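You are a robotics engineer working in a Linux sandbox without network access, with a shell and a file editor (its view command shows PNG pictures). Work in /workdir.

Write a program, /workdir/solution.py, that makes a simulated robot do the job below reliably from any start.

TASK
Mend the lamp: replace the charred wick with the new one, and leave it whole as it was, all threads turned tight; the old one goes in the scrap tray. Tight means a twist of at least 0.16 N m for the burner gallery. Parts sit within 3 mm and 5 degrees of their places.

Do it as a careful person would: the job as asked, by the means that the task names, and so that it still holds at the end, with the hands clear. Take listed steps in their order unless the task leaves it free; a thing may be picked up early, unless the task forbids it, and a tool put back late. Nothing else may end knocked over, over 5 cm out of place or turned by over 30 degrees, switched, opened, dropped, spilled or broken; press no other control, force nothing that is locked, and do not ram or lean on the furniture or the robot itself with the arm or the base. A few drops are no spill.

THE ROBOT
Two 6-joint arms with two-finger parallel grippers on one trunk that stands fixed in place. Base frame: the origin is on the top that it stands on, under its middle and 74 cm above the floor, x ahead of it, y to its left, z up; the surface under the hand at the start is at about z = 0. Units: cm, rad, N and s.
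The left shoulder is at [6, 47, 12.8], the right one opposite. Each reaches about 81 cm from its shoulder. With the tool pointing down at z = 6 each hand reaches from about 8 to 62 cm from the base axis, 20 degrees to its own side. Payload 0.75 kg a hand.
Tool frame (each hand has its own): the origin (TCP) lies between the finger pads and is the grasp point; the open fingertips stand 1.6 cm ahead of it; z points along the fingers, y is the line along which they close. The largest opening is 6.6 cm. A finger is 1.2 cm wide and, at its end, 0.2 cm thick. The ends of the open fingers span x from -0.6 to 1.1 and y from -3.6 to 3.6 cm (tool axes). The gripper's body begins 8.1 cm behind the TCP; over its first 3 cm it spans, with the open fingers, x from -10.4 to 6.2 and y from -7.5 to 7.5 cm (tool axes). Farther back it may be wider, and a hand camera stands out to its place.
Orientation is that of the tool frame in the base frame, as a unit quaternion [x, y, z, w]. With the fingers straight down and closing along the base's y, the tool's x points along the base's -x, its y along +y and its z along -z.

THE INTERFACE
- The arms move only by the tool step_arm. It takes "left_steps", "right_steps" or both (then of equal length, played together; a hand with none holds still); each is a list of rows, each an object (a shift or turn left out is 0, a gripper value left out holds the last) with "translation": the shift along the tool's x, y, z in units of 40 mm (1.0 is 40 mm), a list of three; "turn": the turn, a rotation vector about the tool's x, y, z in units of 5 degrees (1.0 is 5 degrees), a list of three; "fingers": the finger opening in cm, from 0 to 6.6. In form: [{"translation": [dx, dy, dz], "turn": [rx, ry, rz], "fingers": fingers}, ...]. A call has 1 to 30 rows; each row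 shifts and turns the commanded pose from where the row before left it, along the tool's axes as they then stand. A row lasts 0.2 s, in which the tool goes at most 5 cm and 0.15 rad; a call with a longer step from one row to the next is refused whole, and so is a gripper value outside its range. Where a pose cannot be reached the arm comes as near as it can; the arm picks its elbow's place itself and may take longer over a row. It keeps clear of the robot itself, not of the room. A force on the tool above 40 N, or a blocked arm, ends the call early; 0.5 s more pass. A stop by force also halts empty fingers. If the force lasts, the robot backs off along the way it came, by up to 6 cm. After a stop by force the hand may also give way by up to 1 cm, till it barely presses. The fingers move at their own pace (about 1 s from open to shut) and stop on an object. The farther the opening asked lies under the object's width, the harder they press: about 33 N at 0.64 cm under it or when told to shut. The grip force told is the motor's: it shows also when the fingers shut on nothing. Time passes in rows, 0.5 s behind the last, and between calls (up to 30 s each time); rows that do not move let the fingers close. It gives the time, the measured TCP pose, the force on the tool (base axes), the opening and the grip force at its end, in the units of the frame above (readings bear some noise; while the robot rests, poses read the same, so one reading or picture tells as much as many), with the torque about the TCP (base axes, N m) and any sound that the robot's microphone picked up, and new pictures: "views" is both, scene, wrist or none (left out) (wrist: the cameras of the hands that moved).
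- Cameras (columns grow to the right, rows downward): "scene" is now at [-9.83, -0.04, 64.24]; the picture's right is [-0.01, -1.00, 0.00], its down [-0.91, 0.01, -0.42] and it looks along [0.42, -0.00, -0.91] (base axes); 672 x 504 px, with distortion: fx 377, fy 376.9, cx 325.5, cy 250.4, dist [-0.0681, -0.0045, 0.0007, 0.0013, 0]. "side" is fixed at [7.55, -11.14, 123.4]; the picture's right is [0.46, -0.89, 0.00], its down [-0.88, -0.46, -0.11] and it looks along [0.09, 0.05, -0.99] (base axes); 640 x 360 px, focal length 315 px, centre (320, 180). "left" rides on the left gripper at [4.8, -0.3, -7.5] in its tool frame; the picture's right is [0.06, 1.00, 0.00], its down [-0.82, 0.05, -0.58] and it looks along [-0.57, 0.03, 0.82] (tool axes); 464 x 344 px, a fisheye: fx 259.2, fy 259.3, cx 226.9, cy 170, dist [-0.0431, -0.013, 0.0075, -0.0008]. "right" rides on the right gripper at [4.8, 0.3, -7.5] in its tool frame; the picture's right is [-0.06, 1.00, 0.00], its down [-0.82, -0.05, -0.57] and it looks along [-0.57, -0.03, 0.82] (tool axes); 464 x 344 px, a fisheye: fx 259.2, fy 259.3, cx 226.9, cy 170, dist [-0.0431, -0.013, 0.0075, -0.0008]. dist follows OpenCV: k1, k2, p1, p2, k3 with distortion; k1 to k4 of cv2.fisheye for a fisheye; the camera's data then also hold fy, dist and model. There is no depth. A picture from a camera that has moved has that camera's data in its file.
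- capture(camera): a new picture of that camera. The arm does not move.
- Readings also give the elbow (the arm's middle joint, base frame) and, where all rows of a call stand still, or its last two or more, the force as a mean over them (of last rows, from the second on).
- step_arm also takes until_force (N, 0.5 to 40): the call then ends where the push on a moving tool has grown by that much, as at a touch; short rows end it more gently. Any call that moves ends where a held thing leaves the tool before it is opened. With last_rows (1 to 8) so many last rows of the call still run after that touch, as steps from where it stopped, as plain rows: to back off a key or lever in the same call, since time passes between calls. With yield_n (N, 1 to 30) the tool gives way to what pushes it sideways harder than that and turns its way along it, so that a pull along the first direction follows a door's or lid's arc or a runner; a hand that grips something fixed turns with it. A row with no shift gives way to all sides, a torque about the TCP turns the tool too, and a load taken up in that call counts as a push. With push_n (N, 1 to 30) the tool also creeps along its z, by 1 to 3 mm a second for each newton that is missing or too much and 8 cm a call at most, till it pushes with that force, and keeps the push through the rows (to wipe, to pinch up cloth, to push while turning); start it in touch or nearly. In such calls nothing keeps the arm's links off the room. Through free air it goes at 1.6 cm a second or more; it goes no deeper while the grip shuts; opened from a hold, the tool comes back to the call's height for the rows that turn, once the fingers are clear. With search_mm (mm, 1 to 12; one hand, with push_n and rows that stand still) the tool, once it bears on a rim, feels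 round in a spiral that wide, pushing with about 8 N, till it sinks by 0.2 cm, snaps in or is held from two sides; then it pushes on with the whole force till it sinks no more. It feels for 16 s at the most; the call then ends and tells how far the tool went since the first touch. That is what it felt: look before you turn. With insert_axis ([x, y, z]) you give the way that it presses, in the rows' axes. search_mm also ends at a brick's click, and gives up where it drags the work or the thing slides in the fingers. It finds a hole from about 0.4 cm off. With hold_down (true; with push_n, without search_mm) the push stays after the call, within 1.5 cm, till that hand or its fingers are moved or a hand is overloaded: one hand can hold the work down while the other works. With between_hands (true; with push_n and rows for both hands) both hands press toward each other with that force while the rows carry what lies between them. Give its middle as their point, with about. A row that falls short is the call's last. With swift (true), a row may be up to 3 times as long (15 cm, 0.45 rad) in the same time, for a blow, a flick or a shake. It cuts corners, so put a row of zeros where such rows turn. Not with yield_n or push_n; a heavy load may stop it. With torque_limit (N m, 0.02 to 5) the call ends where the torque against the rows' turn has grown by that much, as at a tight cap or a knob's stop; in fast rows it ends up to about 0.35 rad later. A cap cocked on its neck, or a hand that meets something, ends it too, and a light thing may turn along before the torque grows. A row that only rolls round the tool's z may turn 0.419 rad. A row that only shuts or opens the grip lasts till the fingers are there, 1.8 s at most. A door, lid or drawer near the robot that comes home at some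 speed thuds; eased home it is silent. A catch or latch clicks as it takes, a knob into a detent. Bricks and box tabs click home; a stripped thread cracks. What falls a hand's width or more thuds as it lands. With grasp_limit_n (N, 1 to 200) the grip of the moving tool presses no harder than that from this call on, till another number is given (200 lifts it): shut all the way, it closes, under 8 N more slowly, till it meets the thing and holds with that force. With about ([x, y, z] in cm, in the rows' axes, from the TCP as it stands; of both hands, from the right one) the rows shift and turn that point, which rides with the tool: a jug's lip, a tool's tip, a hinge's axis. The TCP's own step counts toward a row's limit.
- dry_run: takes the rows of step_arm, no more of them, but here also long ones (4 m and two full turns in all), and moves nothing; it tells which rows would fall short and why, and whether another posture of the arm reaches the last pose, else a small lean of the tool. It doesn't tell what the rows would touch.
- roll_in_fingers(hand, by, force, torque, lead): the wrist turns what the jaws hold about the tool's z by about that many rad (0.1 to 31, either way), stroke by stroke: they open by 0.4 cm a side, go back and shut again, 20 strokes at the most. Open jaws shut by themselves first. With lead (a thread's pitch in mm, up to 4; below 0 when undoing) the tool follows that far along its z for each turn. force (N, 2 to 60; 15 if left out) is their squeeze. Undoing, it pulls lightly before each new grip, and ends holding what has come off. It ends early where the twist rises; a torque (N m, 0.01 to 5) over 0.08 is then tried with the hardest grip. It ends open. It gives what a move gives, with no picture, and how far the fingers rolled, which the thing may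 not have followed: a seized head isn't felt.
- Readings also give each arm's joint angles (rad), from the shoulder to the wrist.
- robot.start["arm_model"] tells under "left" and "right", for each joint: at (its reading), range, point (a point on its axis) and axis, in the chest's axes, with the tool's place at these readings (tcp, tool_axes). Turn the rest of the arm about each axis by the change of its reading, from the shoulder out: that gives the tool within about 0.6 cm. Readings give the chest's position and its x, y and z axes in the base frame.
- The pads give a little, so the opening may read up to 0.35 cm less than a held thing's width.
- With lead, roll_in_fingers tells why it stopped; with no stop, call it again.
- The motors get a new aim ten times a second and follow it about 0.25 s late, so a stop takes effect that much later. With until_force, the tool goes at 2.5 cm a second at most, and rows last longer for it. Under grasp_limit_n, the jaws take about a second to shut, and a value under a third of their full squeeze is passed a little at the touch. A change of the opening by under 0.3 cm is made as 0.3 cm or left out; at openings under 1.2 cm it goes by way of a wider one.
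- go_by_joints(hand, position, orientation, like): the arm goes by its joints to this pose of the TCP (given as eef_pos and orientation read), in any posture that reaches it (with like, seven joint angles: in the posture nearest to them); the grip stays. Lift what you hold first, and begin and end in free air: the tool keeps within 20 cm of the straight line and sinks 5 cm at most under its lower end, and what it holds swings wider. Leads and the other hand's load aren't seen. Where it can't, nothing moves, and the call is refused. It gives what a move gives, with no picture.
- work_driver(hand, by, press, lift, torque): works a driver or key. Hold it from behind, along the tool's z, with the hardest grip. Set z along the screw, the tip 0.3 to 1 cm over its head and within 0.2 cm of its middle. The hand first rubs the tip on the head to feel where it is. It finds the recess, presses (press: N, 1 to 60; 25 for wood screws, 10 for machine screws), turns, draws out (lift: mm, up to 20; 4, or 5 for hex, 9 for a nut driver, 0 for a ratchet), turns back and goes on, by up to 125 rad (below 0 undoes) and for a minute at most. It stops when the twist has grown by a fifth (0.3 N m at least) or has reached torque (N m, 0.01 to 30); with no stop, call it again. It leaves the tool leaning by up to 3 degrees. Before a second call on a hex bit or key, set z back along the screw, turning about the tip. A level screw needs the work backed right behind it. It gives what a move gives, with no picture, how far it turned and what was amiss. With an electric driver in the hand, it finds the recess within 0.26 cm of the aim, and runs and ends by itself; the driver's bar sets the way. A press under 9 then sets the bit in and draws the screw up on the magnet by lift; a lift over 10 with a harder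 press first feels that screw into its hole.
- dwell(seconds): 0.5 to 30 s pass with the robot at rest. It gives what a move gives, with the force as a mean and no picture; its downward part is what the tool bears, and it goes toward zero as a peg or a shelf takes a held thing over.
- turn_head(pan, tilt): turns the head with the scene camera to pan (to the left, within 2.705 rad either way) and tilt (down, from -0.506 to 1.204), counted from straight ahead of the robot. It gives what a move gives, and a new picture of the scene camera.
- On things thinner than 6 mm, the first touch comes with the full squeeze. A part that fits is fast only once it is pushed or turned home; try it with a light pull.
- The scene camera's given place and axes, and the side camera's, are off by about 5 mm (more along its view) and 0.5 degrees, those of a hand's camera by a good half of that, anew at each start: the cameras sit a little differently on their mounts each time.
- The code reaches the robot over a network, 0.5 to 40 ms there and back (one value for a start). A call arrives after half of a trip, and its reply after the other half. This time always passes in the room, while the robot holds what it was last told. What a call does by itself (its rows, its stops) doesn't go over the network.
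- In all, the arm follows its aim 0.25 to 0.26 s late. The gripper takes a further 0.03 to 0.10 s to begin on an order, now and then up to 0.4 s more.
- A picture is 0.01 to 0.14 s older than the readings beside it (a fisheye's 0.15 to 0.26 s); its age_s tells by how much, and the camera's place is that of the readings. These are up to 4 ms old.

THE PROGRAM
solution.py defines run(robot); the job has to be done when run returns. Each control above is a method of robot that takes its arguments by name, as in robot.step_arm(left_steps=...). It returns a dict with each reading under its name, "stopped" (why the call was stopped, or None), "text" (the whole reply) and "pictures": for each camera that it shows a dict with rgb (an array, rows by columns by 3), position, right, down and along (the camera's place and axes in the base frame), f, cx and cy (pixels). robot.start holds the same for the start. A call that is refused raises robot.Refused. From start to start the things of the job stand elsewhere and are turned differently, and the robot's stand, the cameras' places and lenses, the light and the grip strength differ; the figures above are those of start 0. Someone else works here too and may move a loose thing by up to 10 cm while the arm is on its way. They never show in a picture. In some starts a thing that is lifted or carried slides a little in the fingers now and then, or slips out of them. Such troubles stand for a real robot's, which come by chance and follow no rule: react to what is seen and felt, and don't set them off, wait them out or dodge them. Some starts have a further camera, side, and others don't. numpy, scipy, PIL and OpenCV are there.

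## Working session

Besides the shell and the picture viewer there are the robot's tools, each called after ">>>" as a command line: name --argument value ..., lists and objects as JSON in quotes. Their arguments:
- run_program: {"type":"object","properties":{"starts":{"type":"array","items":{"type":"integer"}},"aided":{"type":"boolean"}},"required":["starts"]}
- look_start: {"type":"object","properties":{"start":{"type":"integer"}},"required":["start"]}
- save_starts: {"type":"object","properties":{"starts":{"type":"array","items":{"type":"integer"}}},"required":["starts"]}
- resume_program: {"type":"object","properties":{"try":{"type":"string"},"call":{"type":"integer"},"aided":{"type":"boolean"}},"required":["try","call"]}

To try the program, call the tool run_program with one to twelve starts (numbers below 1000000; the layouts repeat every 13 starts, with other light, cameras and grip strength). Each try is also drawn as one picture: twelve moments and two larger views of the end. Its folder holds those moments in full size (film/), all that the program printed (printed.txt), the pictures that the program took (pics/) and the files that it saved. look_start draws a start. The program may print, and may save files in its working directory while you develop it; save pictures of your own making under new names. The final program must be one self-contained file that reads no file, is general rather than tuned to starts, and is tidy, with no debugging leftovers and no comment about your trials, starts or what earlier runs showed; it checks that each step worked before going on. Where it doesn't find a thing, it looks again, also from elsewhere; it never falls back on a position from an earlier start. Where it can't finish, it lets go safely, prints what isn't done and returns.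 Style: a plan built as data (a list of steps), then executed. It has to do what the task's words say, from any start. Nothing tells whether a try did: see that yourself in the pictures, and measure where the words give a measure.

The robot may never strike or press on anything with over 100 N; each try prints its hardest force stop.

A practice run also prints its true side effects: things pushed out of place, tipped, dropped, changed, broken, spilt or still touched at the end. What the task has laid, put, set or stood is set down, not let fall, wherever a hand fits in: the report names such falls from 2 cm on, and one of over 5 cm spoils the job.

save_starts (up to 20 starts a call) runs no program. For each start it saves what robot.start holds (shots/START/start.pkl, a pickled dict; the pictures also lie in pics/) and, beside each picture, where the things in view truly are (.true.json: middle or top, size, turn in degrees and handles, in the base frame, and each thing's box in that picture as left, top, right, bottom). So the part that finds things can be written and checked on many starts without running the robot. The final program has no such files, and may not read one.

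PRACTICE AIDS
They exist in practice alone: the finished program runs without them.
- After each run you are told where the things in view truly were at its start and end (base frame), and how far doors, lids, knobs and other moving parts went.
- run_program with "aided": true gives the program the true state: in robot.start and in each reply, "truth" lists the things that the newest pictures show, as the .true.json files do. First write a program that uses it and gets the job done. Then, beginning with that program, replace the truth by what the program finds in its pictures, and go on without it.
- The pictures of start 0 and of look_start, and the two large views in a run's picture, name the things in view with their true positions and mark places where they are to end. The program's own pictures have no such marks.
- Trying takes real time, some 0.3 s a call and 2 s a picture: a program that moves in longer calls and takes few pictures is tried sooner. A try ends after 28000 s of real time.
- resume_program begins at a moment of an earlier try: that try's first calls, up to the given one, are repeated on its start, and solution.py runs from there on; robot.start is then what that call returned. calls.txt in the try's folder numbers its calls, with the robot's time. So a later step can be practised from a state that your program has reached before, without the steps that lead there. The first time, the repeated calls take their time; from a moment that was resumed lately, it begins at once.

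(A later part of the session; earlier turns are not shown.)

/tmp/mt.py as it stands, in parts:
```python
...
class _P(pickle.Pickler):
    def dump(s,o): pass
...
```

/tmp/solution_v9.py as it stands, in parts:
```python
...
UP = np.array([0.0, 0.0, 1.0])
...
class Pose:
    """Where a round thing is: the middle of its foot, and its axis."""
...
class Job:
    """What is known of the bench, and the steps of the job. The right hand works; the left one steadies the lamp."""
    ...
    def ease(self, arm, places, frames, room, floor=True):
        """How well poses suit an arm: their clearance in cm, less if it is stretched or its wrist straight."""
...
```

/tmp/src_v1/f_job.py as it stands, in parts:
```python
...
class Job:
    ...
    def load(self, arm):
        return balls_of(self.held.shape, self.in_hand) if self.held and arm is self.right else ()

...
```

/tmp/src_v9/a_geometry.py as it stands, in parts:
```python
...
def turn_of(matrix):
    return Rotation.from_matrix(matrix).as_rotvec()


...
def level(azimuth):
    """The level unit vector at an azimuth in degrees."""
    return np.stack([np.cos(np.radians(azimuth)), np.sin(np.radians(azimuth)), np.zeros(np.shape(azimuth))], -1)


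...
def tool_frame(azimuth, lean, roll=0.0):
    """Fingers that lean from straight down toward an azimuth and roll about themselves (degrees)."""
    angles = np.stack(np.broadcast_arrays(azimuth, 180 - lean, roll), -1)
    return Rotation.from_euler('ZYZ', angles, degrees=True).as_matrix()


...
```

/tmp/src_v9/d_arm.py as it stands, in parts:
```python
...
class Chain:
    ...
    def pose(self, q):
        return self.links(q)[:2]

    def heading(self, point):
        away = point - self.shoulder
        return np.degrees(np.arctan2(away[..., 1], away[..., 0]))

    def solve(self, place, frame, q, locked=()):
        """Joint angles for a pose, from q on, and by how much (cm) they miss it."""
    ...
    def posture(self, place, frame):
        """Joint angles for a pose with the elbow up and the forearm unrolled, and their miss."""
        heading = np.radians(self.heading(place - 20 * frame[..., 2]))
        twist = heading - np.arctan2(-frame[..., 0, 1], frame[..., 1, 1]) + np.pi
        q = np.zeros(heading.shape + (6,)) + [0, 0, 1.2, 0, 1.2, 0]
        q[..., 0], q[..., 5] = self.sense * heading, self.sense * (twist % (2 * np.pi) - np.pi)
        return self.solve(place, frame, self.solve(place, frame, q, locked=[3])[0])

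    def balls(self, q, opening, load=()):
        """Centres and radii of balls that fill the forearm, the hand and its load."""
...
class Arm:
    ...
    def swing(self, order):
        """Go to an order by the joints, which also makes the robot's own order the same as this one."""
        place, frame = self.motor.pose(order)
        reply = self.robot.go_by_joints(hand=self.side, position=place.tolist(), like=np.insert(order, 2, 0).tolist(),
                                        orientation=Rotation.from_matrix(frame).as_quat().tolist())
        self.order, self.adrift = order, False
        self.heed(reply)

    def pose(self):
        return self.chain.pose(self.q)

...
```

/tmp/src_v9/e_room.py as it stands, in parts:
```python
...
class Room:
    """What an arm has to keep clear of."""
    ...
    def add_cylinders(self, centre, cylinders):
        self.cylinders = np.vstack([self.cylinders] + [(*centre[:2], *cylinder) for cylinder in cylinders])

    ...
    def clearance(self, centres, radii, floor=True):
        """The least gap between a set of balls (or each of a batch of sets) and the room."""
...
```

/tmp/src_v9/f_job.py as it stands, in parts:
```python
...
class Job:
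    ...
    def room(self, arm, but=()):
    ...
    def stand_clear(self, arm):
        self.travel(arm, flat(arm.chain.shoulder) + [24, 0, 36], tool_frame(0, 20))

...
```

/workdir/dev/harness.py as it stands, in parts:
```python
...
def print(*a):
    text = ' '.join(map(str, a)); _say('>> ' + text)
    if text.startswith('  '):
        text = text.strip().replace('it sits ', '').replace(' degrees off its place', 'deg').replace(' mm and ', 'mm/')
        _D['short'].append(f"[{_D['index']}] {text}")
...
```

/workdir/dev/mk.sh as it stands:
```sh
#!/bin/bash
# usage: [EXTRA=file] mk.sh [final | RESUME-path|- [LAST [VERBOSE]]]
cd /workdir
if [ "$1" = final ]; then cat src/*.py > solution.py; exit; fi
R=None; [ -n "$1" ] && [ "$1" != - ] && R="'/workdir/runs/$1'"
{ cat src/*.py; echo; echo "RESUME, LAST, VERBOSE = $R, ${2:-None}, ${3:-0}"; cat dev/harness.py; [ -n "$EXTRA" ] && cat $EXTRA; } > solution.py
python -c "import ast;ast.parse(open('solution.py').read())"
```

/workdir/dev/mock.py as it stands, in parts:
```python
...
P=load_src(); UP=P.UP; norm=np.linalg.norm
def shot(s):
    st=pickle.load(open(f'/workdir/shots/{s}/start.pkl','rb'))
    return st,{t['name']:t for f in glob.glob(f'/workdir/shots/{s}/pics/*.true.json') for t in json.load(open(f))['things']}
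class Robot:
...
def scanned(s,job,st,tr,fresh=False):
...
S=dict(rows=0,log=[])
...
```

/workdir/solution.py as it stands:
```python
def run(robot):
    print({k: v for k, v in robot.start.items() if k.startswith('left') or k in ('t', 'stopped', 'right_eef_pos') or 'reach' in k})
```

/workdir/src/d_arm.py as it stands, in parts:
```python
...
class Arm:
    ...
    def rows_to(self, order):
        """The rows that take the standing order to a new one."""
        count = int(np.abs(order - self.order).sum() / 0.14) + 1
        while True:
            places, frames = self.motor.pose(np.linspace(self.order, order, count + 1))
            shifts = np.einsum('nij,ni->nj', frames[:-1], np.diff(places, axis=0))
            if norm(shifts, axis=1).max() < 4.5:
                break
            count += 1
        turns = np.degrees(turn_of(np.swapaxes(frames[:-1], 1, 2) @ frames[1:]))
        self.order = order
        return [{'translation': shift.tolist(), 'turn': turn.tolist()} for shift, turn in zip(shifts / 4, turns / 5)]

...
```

```bash
cd /workdir && cat > dev/x7.py <<'EOF'
def extra(job):
    arm = job.left; ch = arm.motor; rng = np.random.default_rng(0); out = []
    for a in (job.left, job.right): a.swing(a.q); job.stand_clear(a)
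    while len(out) < 400:
        foot = np.array([rng.uniform(13, 20), rng.uniform(-16, 4), 0]); swing = rng.uniform(-40, 40)
        azimuth = ch.heading(foot) + swing; frame = tool_frame(azimuth, HOLD_LEAN)
        place = foot + rng.uniform(-0.5, 1.0) * UP - HOLD_SHORT * level(azimuth) - frame @ FINGERTIP
        q, miss = ch.posture(place, frame); room = Room(); room.add_cylinders(ch.shoulder, ARM_STAND)
        gap = room.clearance(*ch.balls(q, OPEN), False)
        if miss > 0.1 or not -1 < gap < 7: continue
        up = ch.solve(place + [4, 6, 12], frame, q)[0]
        qs = np.vstack([np.linspace(arm.order, up, 14), np.linspace(up, q, 5)[1:]]); p, f = ch.pose(qs)
        shifts = np.einsum('nij,ni->nj', f[:-1], np.diff(p, axis=0)); turns = np.degrees(turn_of(np.swapaxes(f[:-1], 1, 2) @ f[1:]))
        rep = job.robot.dry_run(left_steps=[{'translation': s.tolist(), 'turn': t.tolist()} for s, t in zip(shifts / 4, turns / 5)])
        out.append((q, gap, rep['text'], foot, swing))
    pickle.dump(out, open('dry.pkl', 'wb'))
EOF
EXTRA=dev/x7.py dev/mk.sh - None 0
```

```text
(no output)
```

>>> run_program --starts '[128]' --aided true

```text
start 128: the program ran to its end; ended at 19 s after 404 calls; force stops 0; side effects: none; picture: runs/072_start128/film.png
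truly, at the start (base frame, cm): lamp base middle [16.4, -13.2, 7.0], turned -89.0 degrees; new wick middle [6.1, -25.1, 1.8], turned -91.0 degrees; lamp chimney middle [16.4, -13.2, 17.9], turned -89.0 degrees; lamp shade middle [16.4, -13.2, 17.3], turned -89.0 degrees; flame spreader middle [16.4, -13.2, 13.9], turned -89.0 degrees; scrap top [19.0, -31.1, 0.4], turned -99.0 degrees; leaflet middle [43.7, -38.0, 13.3], turned -94.0 degrees; scrap tray middle [19.0, -31.1, 1.1], turned -99.0 degrees
truly, at the end (base frame, cm): lamp base middle [16.4, -13.2, 7.0], turned -89.0 degrees; new wick middle [6.1, -25.1, 1.8], turned -91.0 degrees; lamp chimney middle [16.4, -13.2, 17.9], turned -89.0 degrees; lamp shade middle [16.4, -13.2, 17.3], turned -89.0 degrees; flame spreader middle [16.4, -13.2, 13.9], turned -89.0 degrees; scrap top [19.0, -31.1, 0.4], turned -99.0 degrees; leaflet middle [43.7, -38.0, 13.3], turned -94.0 degrees; scrap tray middle [19.0, -31.1, 1.1], turned -99.0 degrees

ALL DONE 404 calls None s, cpu 3
```

```bash
cd /workdir && cp /tmp/solution_v9.py solution.py && cat > dev/t35.py <<'EOF'
from mock import *
import re, collections
np.set_printoptions(precision=1,suppress=True,linewidth=200)
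st,tr=shot(24); job=P.Job(Robot(st)); ch=job.left.chain
D=pickle.load(open(glob.glob('/workdir/runs/072*/dry.pkl')[0],'rb'))
Q=np.array([d[0] for d in D]); bad=np.array(['17' in d[2].split('(')[0] and 'body' in d[2] for d in D]); c,r=ch.balls(Q,6.6)
G=P.Room().clearance(c,r,False)
print('trunk gap:',*[f"{lo}:{((G>=lo)&(G<lo+.5)).sum()}/{bad[(G>=lo)&(G<lo+.5)].sum()}" for lo in np.arange(-1,7,.5)], 'far',(G>=7).sum(),bad[G>=7].sum())
print('failing pose',P.Room().clearance(*ch.balls(np.array([1.435,0.536,1.915,-0.038,-0.377,-0.023]),6.6),False))
scanned(24,job,st,tr); S['job']=job; S['quiet']=1
for a in (job.left,job.right): job.stand_clear(a)
job.lamp=P.Pose(np.array([16.4,-13.2,0]),UP); job.mounted=[P.OLD_WICK,P.GALLERY,P.SPREADER]
job.loose.update({P.SHADE:P.Pose(np.array([35.9,-.1,0]),UP),P.CHIMNEY:P.Pose(np.array([26.5,9.5,0]),UP)})
for hover in (0,1):
    if hover: job.right.q=job.right.chain.posture(np.array([26.06,7.52,18.39]),P.tool_frame(70,20))[0]
    room=job.room(job.left,['lamp']); out=[]
    for swing in range(-16,41,4):
        az=ch.heading(job.lamp.foot)+swing; f=P.tool_frame(az,P.HOLD_LEAN); inw=P.level(az)
        pl=job.lamp.foot+[P.HOLD_HEIGHT*UP-P.HOLD_SHORT*inw,4*UP-10*inw]-f@P.FINGERTIP
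        q=ch.posture(pl,np.array([f]*2))[0]
        out.append(f"{swing}:{job.ease(job.left,pl,np.array([f]*2),room,False).min():.1f}/{P.Room().clearance(*ch.balls(q,6.6),False).min():.1f}")
    print(*out)
EOF
cd dev && python t35.py
```

```text
trunk gap: -1.0:27/13 -0.5:30/2 0.0:21/0 0.5:25/0 1.0:25/0 1.5:22/0 2.0:21/0 2.5:22/0 3.0:24/0 3.5:20/0 4.0:26/0 4.5:34/0 5.0:26/0 5.5:29/0 6.0:23/0 6.5:24/0 far 0 0
failing pose -0.0795339057808726
-16:0.5/4.5 -12:0.7/3.6 -8:1.3/2.9 -4:2.2/2.2 0:1.6/1.6 4:0.8/0.8 8:-0.6/-0.6 12:-1.9/-1.9 16:-3.1/-3.1 20:-3.9/-3.9 24:-3.9/-3.9 28:-3.9/-3.9 32:-4.2/-4.2 36:-5.1/-5.1 40:-5.7/-5.7
-16:0.3/4.5 -12:0.7/3.6 -8:1.3/2.9 -4:2.2/2.2 0:1.6/1.6 4:0.8/0.8 8:-0.6/-0.6 12:-1.9/-1.9 16:-3.1/-3.1 20:-3.9/-3.9 24:-3.9/-3.9 28:-3.9/-3.9 32:-4.2/-4.2 36:-5.1/-5.1 40:-5.7/-5.7
```

```bash
cd /workdir && md5sum solution.py /tmp/solution_v9.py && ls src dev && wc -l src/*.py && grep -n "way_to_foot\|dead_ends\|WIDE_STAND\|def ease\|TRUNK" src/*.py
```

```text
0ef437c0f62b301dc3c105bd48670564  solution.py
0ef437c0f62b301dc3c105bd48670564  /tmp/solution_v9.py
dev:
M0.pkl
b1.py
b2.py
ba.py
ba2.py
ba3.py
ba4.py
base.py
bench.py
build.sh
crop.py
devrun.py
e1.py
e10.py
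e11.py
e12.py
e13.py
e14.py
e15.py
e16.py
e17.py
e18.py
e19.py
e2.py
e20.py
e21.py
e22.py
e23.py
e24.py
e25.py
e3.py
e4.py
e5.py
e6.py
e7.py
e8.py
e9.py
ed.py
ev.py
fing.pkl
fingfit.py
fit.py
h1.py
hand.py
harness.py
k1.py
k2.py
k3.py
k4.py
k5.py
lampmove.py
lib.py
look1.py
look2.py
look3.py
look4.py
look5.py
look6.py
mask0.npy
mc.py
mix.py
mk.sh
mock.py
mont.py
mv.py
obs0.pkl
pv.py
s1.py
s2.py
s3.py
s4.py
sh1.py
show.py
sol.py
t.py
t10.py
t11.py
t12.py
t13.py
t14.py
t15.py
t16.py
t17.py
t18.py
t19.py
t2.py
t20.py
t21.py
t22.py
t23.py
t24.py
t25.py
t26.py
t27.py
t28.py
t29.py
t3.py
t30.py
t31.py
t32.py
t33.py
t34.py
t35.py
t4.py
t5.py
t6.py
t7.py
t8.py
t9.py
u14.py
u21.py
x1.py
x2.py
x3.py
x4.py
x5.py
x6.py
x7.py

src:
a_geometry.py
b_vision.py
c_things.py
d_arm.py
e_room.py
f_job.py
  124 src/a_geometry.py
  440 src/b_vision.py
   80 src/c_things.py
  303 src/d_arm.py
  136 src/e_room.py
  796 src/f_job.py
 1879 total
src/d_arm.py:105:        self.dead_ends = []                                      # poses at which it has fallen short
src/d_arm.py:134:                self.dead_ends.append(self.pose())
src/e_room.py:6:WIDE_STAND = [(14, 0, 3), (10, 0, 18)]          # what the robot itself keeps clear of, with the hand askew
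src/e_room.py:7:TRUNK = [(5.5, 0, 6), (4.3, 0, 12)]
src/e_room.py:38:        self.cylinders, self.balls, self.hulls = np.array([(0, 0, *cylinder) for cylinder in TRUNK]), MAST_BALLS, []
src/e_room.py:127:def eased_path(start, corners, pace):
src/f_job.py:272:    def ease(self, arm, places, frames, room, floor=True):
src/f_job.py:280:        for place, frame in arm.dead_ends:
src/f_job.py:311:            room.add_cylinders(arm.chain.shoulder, WIDE_STAND)
src/f_job.py:322:    def way_to_foot(self):
src/f_job.py:343:            room.add_cylinders(arm.chain.shoulder, WIDE_STAND)
src/f_job.py:345:        needed.add_balls(*self.left.chain.balls(self.left.chain.posture(*self.way_to_foot())[0], OPEN))
src/f_job.py:614:            place, frame = self.way_to_foot()
```

```bash
cd /workdir && cat src/e_room.py
```

```text
# ---------------------------------------------------------------- room to move

# Upright cylinders (radius, bottom, top) round the lamp's axis and the robot's fixed parts.
BASE_BULK = [(6.3, 0, 9), (8.3, 7.5, 14)]
ARM_STAND = [(11.5, 0, 2), (7, 0, 17)]
WIDE_STAND = [(14, 0, 3), (10, 0, 18)]          # what the robot itself keeps clear of, with the hand askew
TRUNK = [(5.5, 0, 6), (4.3, 0, 12)]
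MAST_BALLS = np.vstack([np.linspace((0, 0, 10, 3), (-17.5, 0, 54, 3), 20), (-16, 0, 63, 10)])
MARGINS = (3.0, 2.0, 1.0)                        # cm that a route keeps clear, best first
SWEEP = np.array([45, 45, 35, 15, 20, 5])        # about how many cm the hand sweeps for a rad of each joint


def bulk_of(shape, bottom=0.0):
    """Stacked cylinders (radius, bottom, top) that hold a shape."""
    cuts = np.linspace(0, shape.height, 4 if shape.radius > 4 else 2)
    radii, heights = shape.circles.T
    return [(radii[heights >= low - 1].max(), bottom + low, bottom + high) for low, high in zip(cuts, cuts[1:])]


def balls_of(shape, pose):
    """Points (balls without radius) round a shape in a pose."""
    points = [r * level(azimuth) + z * UP for r, low, high in bulk_of(shape)
              for z in np.linspace(low, high, 2 + int((high - low) / 3))
              for azimuth in np.arange(0, 360, 360 / (6 + int(r)))]
    return np.c_[pose.foot + points @ frame_along(pose.axis).T, np.zeros(len(points))]


def prism(centre, yaw, half_width, section):
    """The sides of a prism that lies along a yaw; its section lists (depth, height) corners."""
    return ConvexHull([centre + along * level(yaw) + depth * level(yaw + 90) + height * UP
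                       for along in (-half_width, half_width) for depth, height in section]).equations


class Room:
    """What an arm has to keep clear of."""

    def __init__(self):
        self.cylinders, self.balls, self.hulls = np.array([(0, 0, *cylinder) for cylinder in TRUNK]), MAST_BALLS, []

    def add_cylinders(self, centre, cylinders):
        self.cylinders = np.vstack([self.cylinders] + [(*centre[:2], *cylinder) for cylinder in cylinders])

    def add_balls(self, centres, radii):
        self.balls = np.vstack([self.balls, np.c_[centres, radii]])

    def clearance(self, centres, radii, floor=True):
        """The least gap between a set of balls (or each of a batch of sets) and the room."""
        x, y, r, low, high = self.cylinders.T
        aside = np.hypot(centres[..., :1] - x, centres[..., 1:2] - y) - r
        over = np.maximum(low - centres[..., 2:], centres[..., 2:] - high)
        to_cylinders = np.hypot(np.maximum(aside, 0), np.maximum(over, 0)) + np.minimum(np.maximum(aside, over), 0)
        to_balls = cdist(centres.reshape(-1, 3), self.balls[:, :3]) - self.balls[:, 3]
        gaps = [to_cylinders.min(-1), to_balls.min(1).reshape(centres.shape[:-1])]
        gaps += [-depth_in(hull, centres) for hull in self.hulls] + [centres[..., 2]] * floor
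        return (np.min(gaps, 0) - radii).min(-1)

    def screening(self, picture, bench):
        """The picture with only what it shows of the open bench."""
        ends = picture.on_level(np.stack(np.meshgrid(*[np.arange(2.5, size, 6) for size in picture.size]), -1), 0)
        shares = np.linspace(0, 1, 30)[:, None] ** 2 * min(0.9, 30 / picture.place[2])
        points = ends[..., None, :] + shares * (picture.place - ends)[..., None, :]
        return picture.masked((self.clearance(points, 0, False) < 0) | (depth_in(bench, ends) < 0.5))


def waypoints(chain, ends):
    """Three sets of postures on a grid round the ends, with the tool held as at either end, or halfway."""
    places = chain.pose(ends)[0]
    headings, reaches = chain.heading(places), norm(flat(chain.shoulder) - places * [1, 1, 0], axis=1)
    grid = np.stack(np.meshgrid(np.r_[headings, headings.min() - 14:headings.max() + 15:10], np.r_[reaches, 22:57:7],
                                np.r_[places[:, 2] + 2, 12:45:5]), -1).reshape(-1, 3)
    stops = flat(chain.shoulder) + [reach * level(heading) + height * UP for heading, reach, height in grid]
    for model in np.linspace(*ends, 3):
        place, frame = chain.pose(model)
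        swing = np.radians(grid[:, :1] - chain.heading(place))
        q, miss = chain.solve(stops, turn_by(swing * UP) @ frame, model + chain.sense * swing * np.eye(6)[0])
        yield q[(miss < 0.3) & (np.abs(q[:, 4]) > 1.5 * STRAIGHT)]


def shortest_route(sets, free):
    """Corners of a short free way from the first node of the first set to its second one, or None."""
    nodes = np.vstack(sets)
    lengths = [cdist(nodes * SWEEP, each * SWEEP) for each in sets if len(each)]
    near = np.hstack([np.argsort(np.argsort(block, axis=1), axis=1) < 24 for block in lengths])
    near[:, :2] = False
    lengths = np.hstack(lengths)
    costs = csr_matrix((2 + lengths + lengths ** 2 / 30) * (near | near.T))
    for _ in range(200):
        onward, route = dijkstra(costs, indices=1, return_predecessors=True, limit=900)[1], [0]
        while onward[route[-1]] >= 0:
            route.append(onward[route[-1]])
        if route[-1] != 1:
            return None
        blocked = [(a, b) for a, b in zip(route, route[1:]) if not free(nodes[a], nodes[b])]
        for a, b in blocked:
            costs[a, b] = costs[b, a] = 999
        if not blocked:
            corners = [0]
            while corners[-1] != 1:
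                corners.append(next(b for b in route[::-1] if free(nodes[corners[-1]], nodes[b])))
            return list(nodes[corners[1:]])
    return None


def plan_route(arm, goal, room, load):
    """Corners, in joint angles, by which the arm gets to the goal clear of the room; or None."""
    chain, ends = arm.chain, np.array([arm.q, goal])

    def gaps(q):
        return room.clearance(*chain.balls(q, arm.opening, load))

    def free(a, b):
        path = np.linspace(a, b, int(norm((a - b) * SWEEP) / 1.5) + 2)
        need = np.min(end_gaps - 0.3 + 0.12 * cdist(chain.pose(path)[0], places), axis=1)
        return (gaps(path) > np.minimum(need, margin)).all()

    places, end_gaps, margin = chain.pose(ends)[0], gaps(ends), MARGINS[0]
    if free(*ends):
        return [goal]
    sets = [(q, gaps(q)) for q in waypoints(chain, ends) if len(q)]
    for margin in MARGINS:
        corners = shortest_route([ends] + [q[gap > margin] for q, gap in sets], free)
        if corners:
            break
    return corners


def eased_path(start, corners, pace):
    """Rows of joint angles through the corners, slowing down at each."""
    path = []
    for a, b in zip([start] + corners, corners):
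        span = max(norm((b - a) * [50, 50, 40, 20, 25, 0]), 20 * abs(b - a)[5])
        shares = np.linspace(0, 1, int(1.5 * span / pace) + 2)[1:, None]
        path += list(a + shares ** 2 * (3 - 2 * shares) * (b - a))
    return path
```

```bash
cd /workdir && sed -n 1,400p src/f_job.py
```

```text
# ---------------------------------------------------------------- the job

WORK_AREA = np.array([20.0, -10.0, 0.0])
LAMP_VIEWS = [(15, 30, 8, 0), (15, 18, 22, 0), (11, 27, 25, 0),      # cm back and up, degrees of lean and roll
              (8, 31, 15, 40), (6, 31, 15, -40)]
STAND_OFF = 6.0                         # cm back along the fingers, where the hand looks before it grips
MOVED_AT_MOST = 12.0                    # cm round its last place in which a thing is sought first
FINGERTIP = FINGER_EDGE[1] * [1, 0, 1]
HOLD_LEAN, HOLD_SHORT, HOLD_HEIGHT = 60, 3.6, 1.0    # how the open left fingers stand astride the lamp's foot
HOLD_FORCE = 22.0
STROKE = 150                            # degrees that the wrist rolls to either side
SWINGS = (0, -20, 20, -40, 40, -65, 65, -90, 90, -120, 120)    # degrees off the arm's heading from which the hand comes
MAKESHIFT_LEANS = np.outer((-1, 1), (5, 15, 27, 38, 50, 70, 90, 110, 130)).ravel()    # degrees off a part's axis
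PROPER, STANDING, LYING, NO_GRIP = range(4)    # grips that take a part onto the lamp, or only stand or lay it down
NUDGES = [(0, 0), (0, 0), (0.12, 0), (-0.12, 0), (0, 0.12), (0, -0.12)]


class Job:
    """What is known of the bench, and the steps of the job. The right hand works; the left one steadies the lamp."""

    def __init__(self, robot):
        self.robot = robot
        self.left, self.right = Arm(robot, 'left'), Arm(robot, 'right')
        self.left.other, self.right.other = self.right, self.left
        self.cameras = [camera for camera in ('scene', 'side') if camera in robot.start['pictures']]
        self.pans = (-0.7, 0.4, -0.2) if 'head pan, tilt' in robot.start else ()
        self.bench = self.lamp = self.tray = self.leaflet = self.holder = None
        self.mounted = [OLD_WICK, GALLERY, SPREADER, CHIMNEY, SHADE]
        self.loose = {}                          # part: its Pose on the bench
        self.held = self.in_hand = None          # the right hand's part, and its Pose in the tool frame
        self.grade, self.gripped = PROPER, 0.0   # the kind of that grip, and what the jaws read at first
        self.steadied = None                     # the lamp's place and the left arm's order when that pressed
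        self.unwound = 0.0                       # degrees by which the gallery is undone
        self.offsets = {}                        # part: how far aside of its seat it was seen on the lamp

    def pose_of(self, part):
        if part is self.held:
            return self.in_hand.out_of(*self.right.pose())
        return self.loose.get(part) or self.seat_of(part)

    def seat_of(self, part):
        risen = THREAD_PITCH * np.clip(self.unwound / 360, 0, THREAD_TURNS) * (part is GALLERY)
        return self.lamp.moved((part.home + risen) * UP)

    def note(self, part, loose=None, in_hand=None):
        """Keep in mind that a part is now loose, or in the hand, or else on the lamp."""
        self.mounted = [other for other in self.mounted if other is not part] + [part] * (not (loose or in_hand))
        self.loose = {other: pose for other, pose in {**self.loose, part: loose}.items() if pose}
        if in_hand or self.held is part:
            self.held, self.in_hand = in_hand and part, in_hand

    def lose(self, part):
        """Keep in mind that a part has fallen somewhere near where it was."""
        self.note(part, loose=part.shape.resting(flat(part.middle(self.pose_of(part))), 90, 0))

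    def has_dropped(self):
        return self.held and self.right.opening < self.gripped - 0.8

    # ------------------------------------------------------------ looking

    def overviews(self):
        """New wide pictures, from one place after another."""
        for camera in self.cameras:
            yield Picture(self.robot.capture(camera=camera)['pictures'][camera])
        for pan in self.pans:
            yield Picture(self.robot.turn_head(pan=pan, tilt=1.15)['pictures']['scene'])

    def scan(self, picture):
        """Find in a wide picture the things that are not known yet, and follow those that were moved."""
        def find(shape, known, first_guess, radius, others=()):
            guess, radius = (known.foot, MOVED_AT_MOST) if known else (first_guess, radius)
            seen = sight(picture, shape, [Pose(flat(guess), UP)], radius, others, tilt=0.3)
            place = flat(seen.at(shape.height / 2))
            return Pose(place, UP) if seen.share > 0.72 and (not known or norm(place - guess) > 2.5) else known

        score, *where = find_sheet(picture, LEAFLET_SHEET, WORK_AREA, 55, range(-150, -29, 6))
        if score > 0.55 and (not self.leaflet or score > 0.7 and norm(where[0] - self.leaflet[0]) > 2):
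            self.leaflet = where
        self.lamp = find(self.lamp_shape(), self.lamp, WORK_AREA, 32, self.round_about(self.left))
        if self.lamp is None:
            return
        if self.bench is None:
            self.bench = find_bench(picture, self.lamp.foot)
        self.find_tray(picture)
        lamp = [(self.lamp_shape(), self.lamp)]
        self.holder = find(HOLDER, self.holder, self.lamp.foot + [0, 15, 0], 25, lamp)
        if NEW_WICK not in self.mounted + [self.held]:
            wick = find(NEW_WICK.shape, self.loose.get(NEW_WICK), WORK_AREA, 42, lamp)
            if wick:
                self.note(NEW_WICK, loose=wick)

    def find_tray(self, picture):
        """Tell whether the tray is seen. Less is asked of the match where the tray stood before."""
        picture = self.room(self.right, ['tray', 'lamp']).screening(picture, self.bench)
        centre = self.tray[0] if self.tray else WORK_AREA
        for radius, least in [(MOVED_AT_MOST, 0.48), (1.5, 0.3)] if self.tray else [(40, 0.45)]:
            score, *where = find_pattern(picture, TRAY_PATTERN, centre, radius, TRAY_FLOOR, self.bench)
            if score > least:
                if picture.fisheye or not self.tray or norm(where[0] - centre) > 2.5:
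                    self.tray = where
                return True
        return False

    def lamp_shape(self):
        return WHOLE_LAMP if SHADE in self.mounted else BASE

    def round_about(self, arm, but=None):
        """The (shape, pose) of the parts on the open lamp and in the hand, which hide things in its pictures."""
        parts = [] if SHADE in self.mounted else self.mounted + [self.held] * (arm is self.right)
        return [(part.shape, self.pose_of(part)) for part in parts if part not in (None, but)]

    def see_lamp(self, arm, picture):
        """The lamp in a hand's picture, near where it was or else farther off."""
        shape, others = self.lamp_shape(), self.round_about(arm)
        seen = fit_shape(picture, shape, self.lamp, others, 12, tilt=1.5)
        for radius in (3, MOVED_AT_MOST):
            if seen.share < 0.65 or seen.count < 80:
                seen = sight(picture, shape, [self.lamp], radius, others if radius < 5 else [], 0.7, 1.5)
        if seen.share < 0.5 or seen.count < 60:
            raise Trouble('the lamp is not seen where it stood')
        if arm is self.right:
            self.lamp = seen.upright(13.5)
        return seen

    def see_part(self, part, picture, radius=1.0, guesses=None, tilt=2.0):
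        """A part near where it is thought to be, or None."""
        guesses = guesses or [self.pose_of(part).moved(rise * UP) for rise in (0, -0.4, 0.4)]
        others = self.round_about(self.right, part) + [(BASE, self.lamp)]
        seen = sight(picture, part.shape, guesses, radius, others, 0.7, tilt)
        if part is SPREADER:                     # its top is blank, unlike any side of it
            seen.share -= unevenness(picture, seen, 0.7 * part.shape.radius, part.shape.height)
        least = 0.5 if part is CHIMNEY and part is self.held else 0.62
        return seen if seen.share > least and seen.count > 35 else None

    def see_held(self, picture):
        """Check that the part is still in the hand, and measure how it sits there: it may have slid or tipped."""
        part, (place, frame) = self.held, self.right.pose()
        if self.has_dropped():
            raise Trouble(f'the {part.name} has slipped out of the fingers')
        if self.grade != PROPER:
            return
        slid = [self.pose_of(part).moved(rise * UP) for rise in (0, -0.5, 0.5, -1.0, -1.5)]
        seen = self.see_part(part, picture, 0.8, slid, 4.0)
        if seen is None or seen.share < 0.75:
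            tipped = [pose.tipped(angle * frame[:, 1], part.grip) for pose in slid for angle in (-0.18, 0.18)]
            seen = self.see_part(part, picture, 0.8, slid + tipped, 4.0)
        if seen is None:
            self.grade = STANDING
            raise Trouble(f'the {part.name} is not seen well in the fingers')
        self.note(part, in_hand=seen.into(place, frame))

    def view_from(self, arm, places, frames):
        """A hand's picture from the first of the poses that it can get to, or None."""
        for place, frame in zip(places, frames):
            if self.route_to(arm, place, frame):
                self.travel(arm, place, frame)
                return arm.look()
        return None

    def view_lamp(self, arm, centre, back, height, lean, roll):
        """A hand's picture of the whole lamp, or None."""
        heading = arm.chain.heading(centre)
        places = flat(centre) + height * UP - np.outer(back + np.arange(0, 12, 2), level(heading))
        frames = tool_frame(np.full(len(places), heading), lean, roll)
        fine = self.ease(arm, places, frames, self.room(arm)) > 2
        return self.view_from(arm, places[fine], frames[fine])

    def view_from_above(self, centre, height, swing=0):
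        """The right hand's picture of a place, if it can be from a swing (degrees) off the arm's heading; or None."""
        arm, (asides, rises) = self.right, combinations(range(-100, 101, 25), range(0, 13, 4)).T
        azimuths, heights = arm.chain.heading(centre) + swing + asides, height + rises[:, None]
        places, frames = centre + heights * UP - (0.55 * heights - 2) * level(azimuths), tool_frame(azimuths, 10)
        merits = self.ease(arm, places, frames, self.room(arm))
        best = np.argsort(0.01 * np.abs(asides) + 0.1 * rises - merits)[:4]
        return self.view_from(arm, places[best[merits[best] > -1]], frames[best[merits[best] > -1]])

    def view_tray(self):
        """Find the scrap tray from close by."""
        for height in (15, 22, 15):
            before = self.tray[0]
            picture = self.view_from_above(before, height)
            if picture and self.find_tray(picture) and norm(self.tray[0] - before) < 3:
                return picture
        raise Trouble('the scrap tray is not seen where it stood')

    def seek(self, part, centre, radius):
        """How a part rests within a radius of a place on the bench or on the lamp, by three pictures; or None."""
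        shape, perched, wide = part.fallen or part.shape, bool(centre[2] > 5), radius > 10
        height = 20 if perched else 22 if wide else shape.height + 8
        pictures = list(filter(None, [self.view_from_above(centre, height, swing) for swing in (0, -75, 75)]))
        if len(pictures) < 2:
            return None
        room = self.room(self.right, [part, 'lamp' if perched else 'tray' if centre[2] else None])
        pictures = [room.screening(picture, self.bench) for picture in pictures]
        rests = [(rise * UP, tilt, yaw) for tilt in (part.perches if perched else part.rests)
                 for yaw in (range(0, 360, 20) if tilt % 180 else [0]) for rise in ((-3, 0, 3) if perched else [0])]
        if part is CHIMNEY:
            rests = [(*place + rise, *turn) for place in disc_points(centre, radius, 1.5) for rise, *turn in rests]
            spread = (0.8, 0.8, 0.1 + 0.7 * perched, 8 * perched, 10)
            score, pose = sight_glass(pictures, shape, np.array(rests), spread)
            return pose if score > 0.06 else None
        guesses = [shape.resting(centre + rise, *turn) for rise, *turn in rests]
        score, pose = sight_in_all(pictures, shape, guesses, radius)
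        if wide and score > 1.3:
            return self.seek(part, flat(part.middle(pose)), 4)
        return pose if score > 1.65 else None

    def sightings(self, part):
        """What is found of a part in one place after another: on the lamp, where it was, and ever farther off."""
        last, seat = flat(part.middle(self.loose[part])), self.seat_of(part)
        if part.perches and not self.loose[part].stands():
            yield self.seek(part, self.lamp.at(13), 8)
        elif norm(last - self.lamp.foot) < 3:
            picture = self.view_from_above(seat.foot, 12)
            yield picture and self.see_part(part, picture, 1.0, [seat])
        if part is not CHIMNEY:
            yield self.seek(part, last, 4)
        centres = [centre for centre in disc_points(last, 75, 24)
                   if depth_in(self.bench, centre) > -3 and 15 < norm(centre - flat(self.right.chain.shoulder)) < 68]
        for centre in sorted(centres, key=lambda centre: norm(centre - last)):
            yield self.seek(part, centre, 19)
            if not part.perches and norm(centre - self.tray[0]) < 17:
                yield self.seek(part, self.tray[0] + TRAY_FLOOR * UP, 5)

    def search_for(self, part):
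        """Find a part that has fallen, or that is not where it was."""
        self.leave_lamp()
        pose = next(filter(None, self.sightings(part)), None)
        if pose is None:
            raise Trouble(f'the {part.name} is not found')
        self.note(part, loose=pose.upright(part.grip) if pose.stands() else pose)
        if pose.stands() and norm(pose.foot - self.seat_of(part).foot) < 1.2:
            self.note(part)

    # ------------------------------------------------------------ getting about

    def room(self, arm, but=()):
        room = Room()
        for each in (self.left, self.right):
            room.add_cylinders(each.chain.shoulder, ARM_STAND)
        room.add_balls(*arm.other.chain.balls(arm.other.q, arm.other.opening))
        if self.lamp and 'lamp' not in but:
            room.add_cylinders(self.lamp.foot, BASE_BULK)
            for part in self.mounted:
                room.add_cylinders(self.lamp.foot, bulk_of(part.shape, part.home))
        for part, pose in self.loose.items():
            if part not in but and pose.stands():
                room.add_cylinders(pose.foot, bulk_of(part.shape, pose.foot[2]))
            elif part not in but:
                room.add_balls(*np.split(balls_of(part.shape, pose) + [0, 0, 0, 0.7], [3], 1))
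        if self.holder:
            room.add_cylinders(self.holder.foot, bulk_of(HOLDER))
        for name, size in (('leaflet', LEAFLET_PRISM), ('tray', TRAY_PRISM)):
            if getattr(self, name) and name not in but:
                room.hulls.append(prism(*getattr(self, name), *size))
        return room

    def route_to(self, arm, place, frame):
        goal, miss = arm.chain.posture(place, frame)
        load = balls_of(self.held.shape, self.in_hand) if self.held and arm is self.right else ()
        return plan_route(arm, goal, self.room(arm), load) if miss < 0.3 else None

    def travel(self, arm, place, frame):
        corners = self.route_to(arm, place, frame)
        if corners is None:
            raise Trouble(f'the {arm.side} arm finds no clear way to {np.round(place)}')
        arm.follow(eased_path(arm.q, corners, 2.5))

    def stand_clear(self, arm):
        self.travel(arm, flat(arm.chain.shoulder) + [24, 0, 36], tool_frame(0, 20))

    def ease(self, arm, places, frames, room, floor=True):
        """How well poses suit an arm: their clearance in cm, less if it is stretched or its wrist straight."""
        q, miss = arm.chain.posture(places, frames)
        centres, radii = arm.chain.balls(q, OPEN)
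        gap = room.clearance(centres, radii, floor)
        stretch = norm(places - 20 * frames[..., 2] - arm.chain.shoulder, axis=-1)
        merit = np.minimum(gap, 3) - 0.5 * np.maximum(stretch - 56, 0) - 8 * np.maximum(0.3 - np.abs(q[..., 4]), 0)
        fit = (miss < 0.3) & (centres[..., 2] > radii - 0.3).all(-1)
        for place, frame in arm.dead_ends:
            fit &= (norm(places - place, axis=-1) > 5) | ((frames * frame).sum((-1, -2)) < 2.8)
        return np.where(fit, merit, -99)

    def hand_for(self, spot, swing=0):
        """The tool's pose that rests the held part on a spot: upright if the grip allows it, else on its side."""
        azimuth, tilt = self.right.chain.heading(spot) + swing, 0
        lean = np.degrees(np.arctan2(-self.in_hand.axis[0], -self.in_hand.axis[2]))
        if self.grade == LYING:
            tilt = np.sign(lean) * min(self.held.rests, key=lambda rest: abs(rest - 90))
        pose, frame = self.held.shape.resting(spot, tilt, azimuth), tool_frame(azimuth, lean - tilt)
        frame = turn_onto(frame @ self.in_hand.axis, pose.axis) @ frame
        return pose.foot - frame @ self.in_hand.foot, frame

    def way_to(self, part, pose, spare=0.0):
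        """The grade of the best grip on a part, with so many cm to spare, and the hand's frame for it."""
        arm, heading = self.right, self.right.chain.heading(pose.foot)
        room = self.room(arm, [part, 'lamp'] if part in self.mounted else [part])

        def merits_of(frames):
            places = part.held_from(pose, frames)
            near, far = (self.ease(arm, places - back * frames[..., 2], frames, room, False) for back in (0, STAND_OFF))
            return np.minimum(near, far) - spare

        leans, swings = combinations(part.leans, SWINGS).T
        frames, over = tool_frame(heading + swings, leans), tool_frame(arm.chain.heading(self.lamp.foot), leans)
        high = self.ease(arm, part.held_from(self.lamp.moved((part.entry + 1.5) * UP), over), over, Room())
        merits = np.minimum(high, merits_of(frames)) - 99 * (not pose.stands())
        best = np.argmax(merits - 0.03 * leans - 0.012 * np.abs(swings))
        options = [(merits[best] - 0.4, PROPER, frames[best]), (-2.2, NO_GRIP, None)]
        if merits[best] < 0.2 and part not in self.mounted:
            room.add_cylinders(arm.chain.shoulder, WIDE_STAND)
            leans, swings = combinations(MAKESHIFT_LEANS, range(0, 360, 10)).T
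            frames = frame_along(pose.axis) @ tool_frame(swings, leans)
            grades = np.where(np.abs(leans) > 50, LYING, STANDING)
            fit = (frames[:, 2, 2] < -0.55) & (np.abs(frames[:, 2, 1]) < 0.3)
            fit &= (grades == STANDING) | (part is not SHADE)
            frames, grades, merits = frames[fit], grades[fit], merits_of(frames[fit])
            odd = 1 + frames[:, 2, 2] + np.abs(frames[:, 2, 1]) + 0.2 * (1 - frames[..., 1] @ level(heading + 90))
            options += zip(np.minimum(merits, 1.2 + 0.2 * merits) - grades - 0.5 * odd, grades, frames)
        return max(options, key=lambda option: option[0])[1:]

    def way_to_foot(self):
        """The pose from which the left hand best reaches for the lamp's foot."""
        arm, options = self.left, []
        room = self.room(arm, ['lamp'])
        for swing in range(-40, 41, 8):
            azimuth = arm.chain.heading(self.lamp.foot) + swing
            frame, inward = tool_frame(azimuth, HOLD_LEAN), level(azimuth)
            tips = flat(self.lamp.foot) + [HOLD_HEIGHT * UP - HOLD_SHORT * inward, 4 * UP - 10 * inward]
            places = tips - frame @ FINGERTIP
            merit = self.ease(arm, places, np.array([frame] * 2), room, False).min()
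            options.append((merit - 0.015 * abs(swing), places[1], frame))
        return max(options, key=lambda option: option[0])[1:]

    def free_spots(self, swing):
        """The (worth, spot, swing) at which the held part would be in the way of nothing still to be done."""
        arm, part = self.right, self.held
        headings, reaches = combinations(np.arange(15, 130, 2.5), np.arange(20, 66, 1.5)).T
        turns = turn_by(np.radians(headings)[:, None] * UP)
        spots = flat(arm.chain.shoulder) + reaches[:, None] * turns[..., 0]
        room, needed = self.room(arm), self.room(arm)
        if self.grade != PROPER:
            room.add_cylinders(arm.chain.shoulder, WIDE_STAND)
        needed.add_cylinders(self.lamp.foot, [(9, 0, 11), (13, 11, 40)])
        needed.add_balls(*self.left.chain.balls(self.left.chain.posture(*self.way_to_foot())[0], OPEN))
        visits = [self.tray[0]] + [pose.foot for other, pose in self.loose.items() if other is NEW_WICK]
        for centre in visits:
            needed.add_cylinders(centre, [(5, 0, 5), (11, 5, 40)])
        ahead = flat(arm.chain.shoulder) + [40, 0, 0]
        place, frame = self.hand_for(ahead, swing)
        body = balls_of(part.shape, self.in_hand.out_of(place - ahead, frame))[:, :3]
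        body = np.linspace(body, body.mean(0), 3, endpoint=False).reshape(-1, 3)
        bodies = spots[:, None] + body @ np.swapaxes(turns, 1, 2)
        merit = np.minimum(np.minimum(needed.clearance(bodies, 0, False), 3), depth_in(self.bench, bodies).min(1))
        spots, turns, reaches, merit = (values[merit > 0] for values in (spots, turns, reaches, merit))
        places, frames = spots + turns @ (place - ahead), turns @ frame
        for shift in (0, 6 * UP, -STAND_OFF * frames[..., 2]) if len(spots) else ():
            merit = np.minimum(merit, self.ease(arm, places + shift, frames, room, False))
        apart = np.minimum(cdist(spots, visits).min(1), 35)
        awkward = 0.005 * np.abs(reaches - 42) + 1.5 * (spots[:, 0] < 12) * (spots[:, 1] > -18) + 0.004 * abs(swing)
        worth = merit + 0.003 * part.shape.height * apart - awkward
        return [(worth[i], spots[i], swing) for i in np.flatnonzero(merit > 0.3)]

    def free_spot(self):
        """The best (spot, swing) for the held part; from there a makeshift grip must be changed for a better one."""
        swings = range(-135, 136, 45) if self.grade != PROPER else [0]
        options = [option for swing in swings for option in self.free_spots(swing)]
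        while options:
            _, spot, swing = max(options, key=lambda option: option[0])
            place, frame = self.hand_for(spot, swing)
            pose = self.in_hand.out_of(place, frame)
            better = self.grade == PROPER or self.way_to(self.held, pose, 0.8)[0] < self.grade
            if better and self.route_to(self.right, place + 3.5 * UP, frame):
                return spot, swing
            options = [option for option in options if norm(option[1] - spot) > 6 or option[2] != swing]
        raise Trouble(f'there is no room for the {self.held.name}')

    # ------------------------------------------------------------ taking and leaving parts

    def locate(self, part, picture):
        """Where a part stands, by a close picture; None if it does not stand there."""
        if part in self.mounted:
            self.see_lamp(self.right, picture)
            return (self.see_part(part, picture) if part in (SHADE, CHIMNEY) else None) or self.seat_of(part)
        if not self.loose[part].stands():
            return None
        seen = self.see_part(part, picture, 2.0) or self.see_part(part, picture, MOVED_AT_MOST)
        if seen:
            self.note(part, loose=seen.upright(part.grip))
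        return self.loose[part] if seen else None

    def approach(self, part):
        """Bring the open hand before a part; its pose as seen from there, and the grade and frame of the grip."""
        arm, missing = self.right, not self.pose_of(part).stands()
        for _ in range(4):
            if missing:
                self.search_for(part)
            if part in self.mounted and part not in (SHADE, CHIMNEY):
                self.steady_lamp()
            expected = self.pose_of(part)
```

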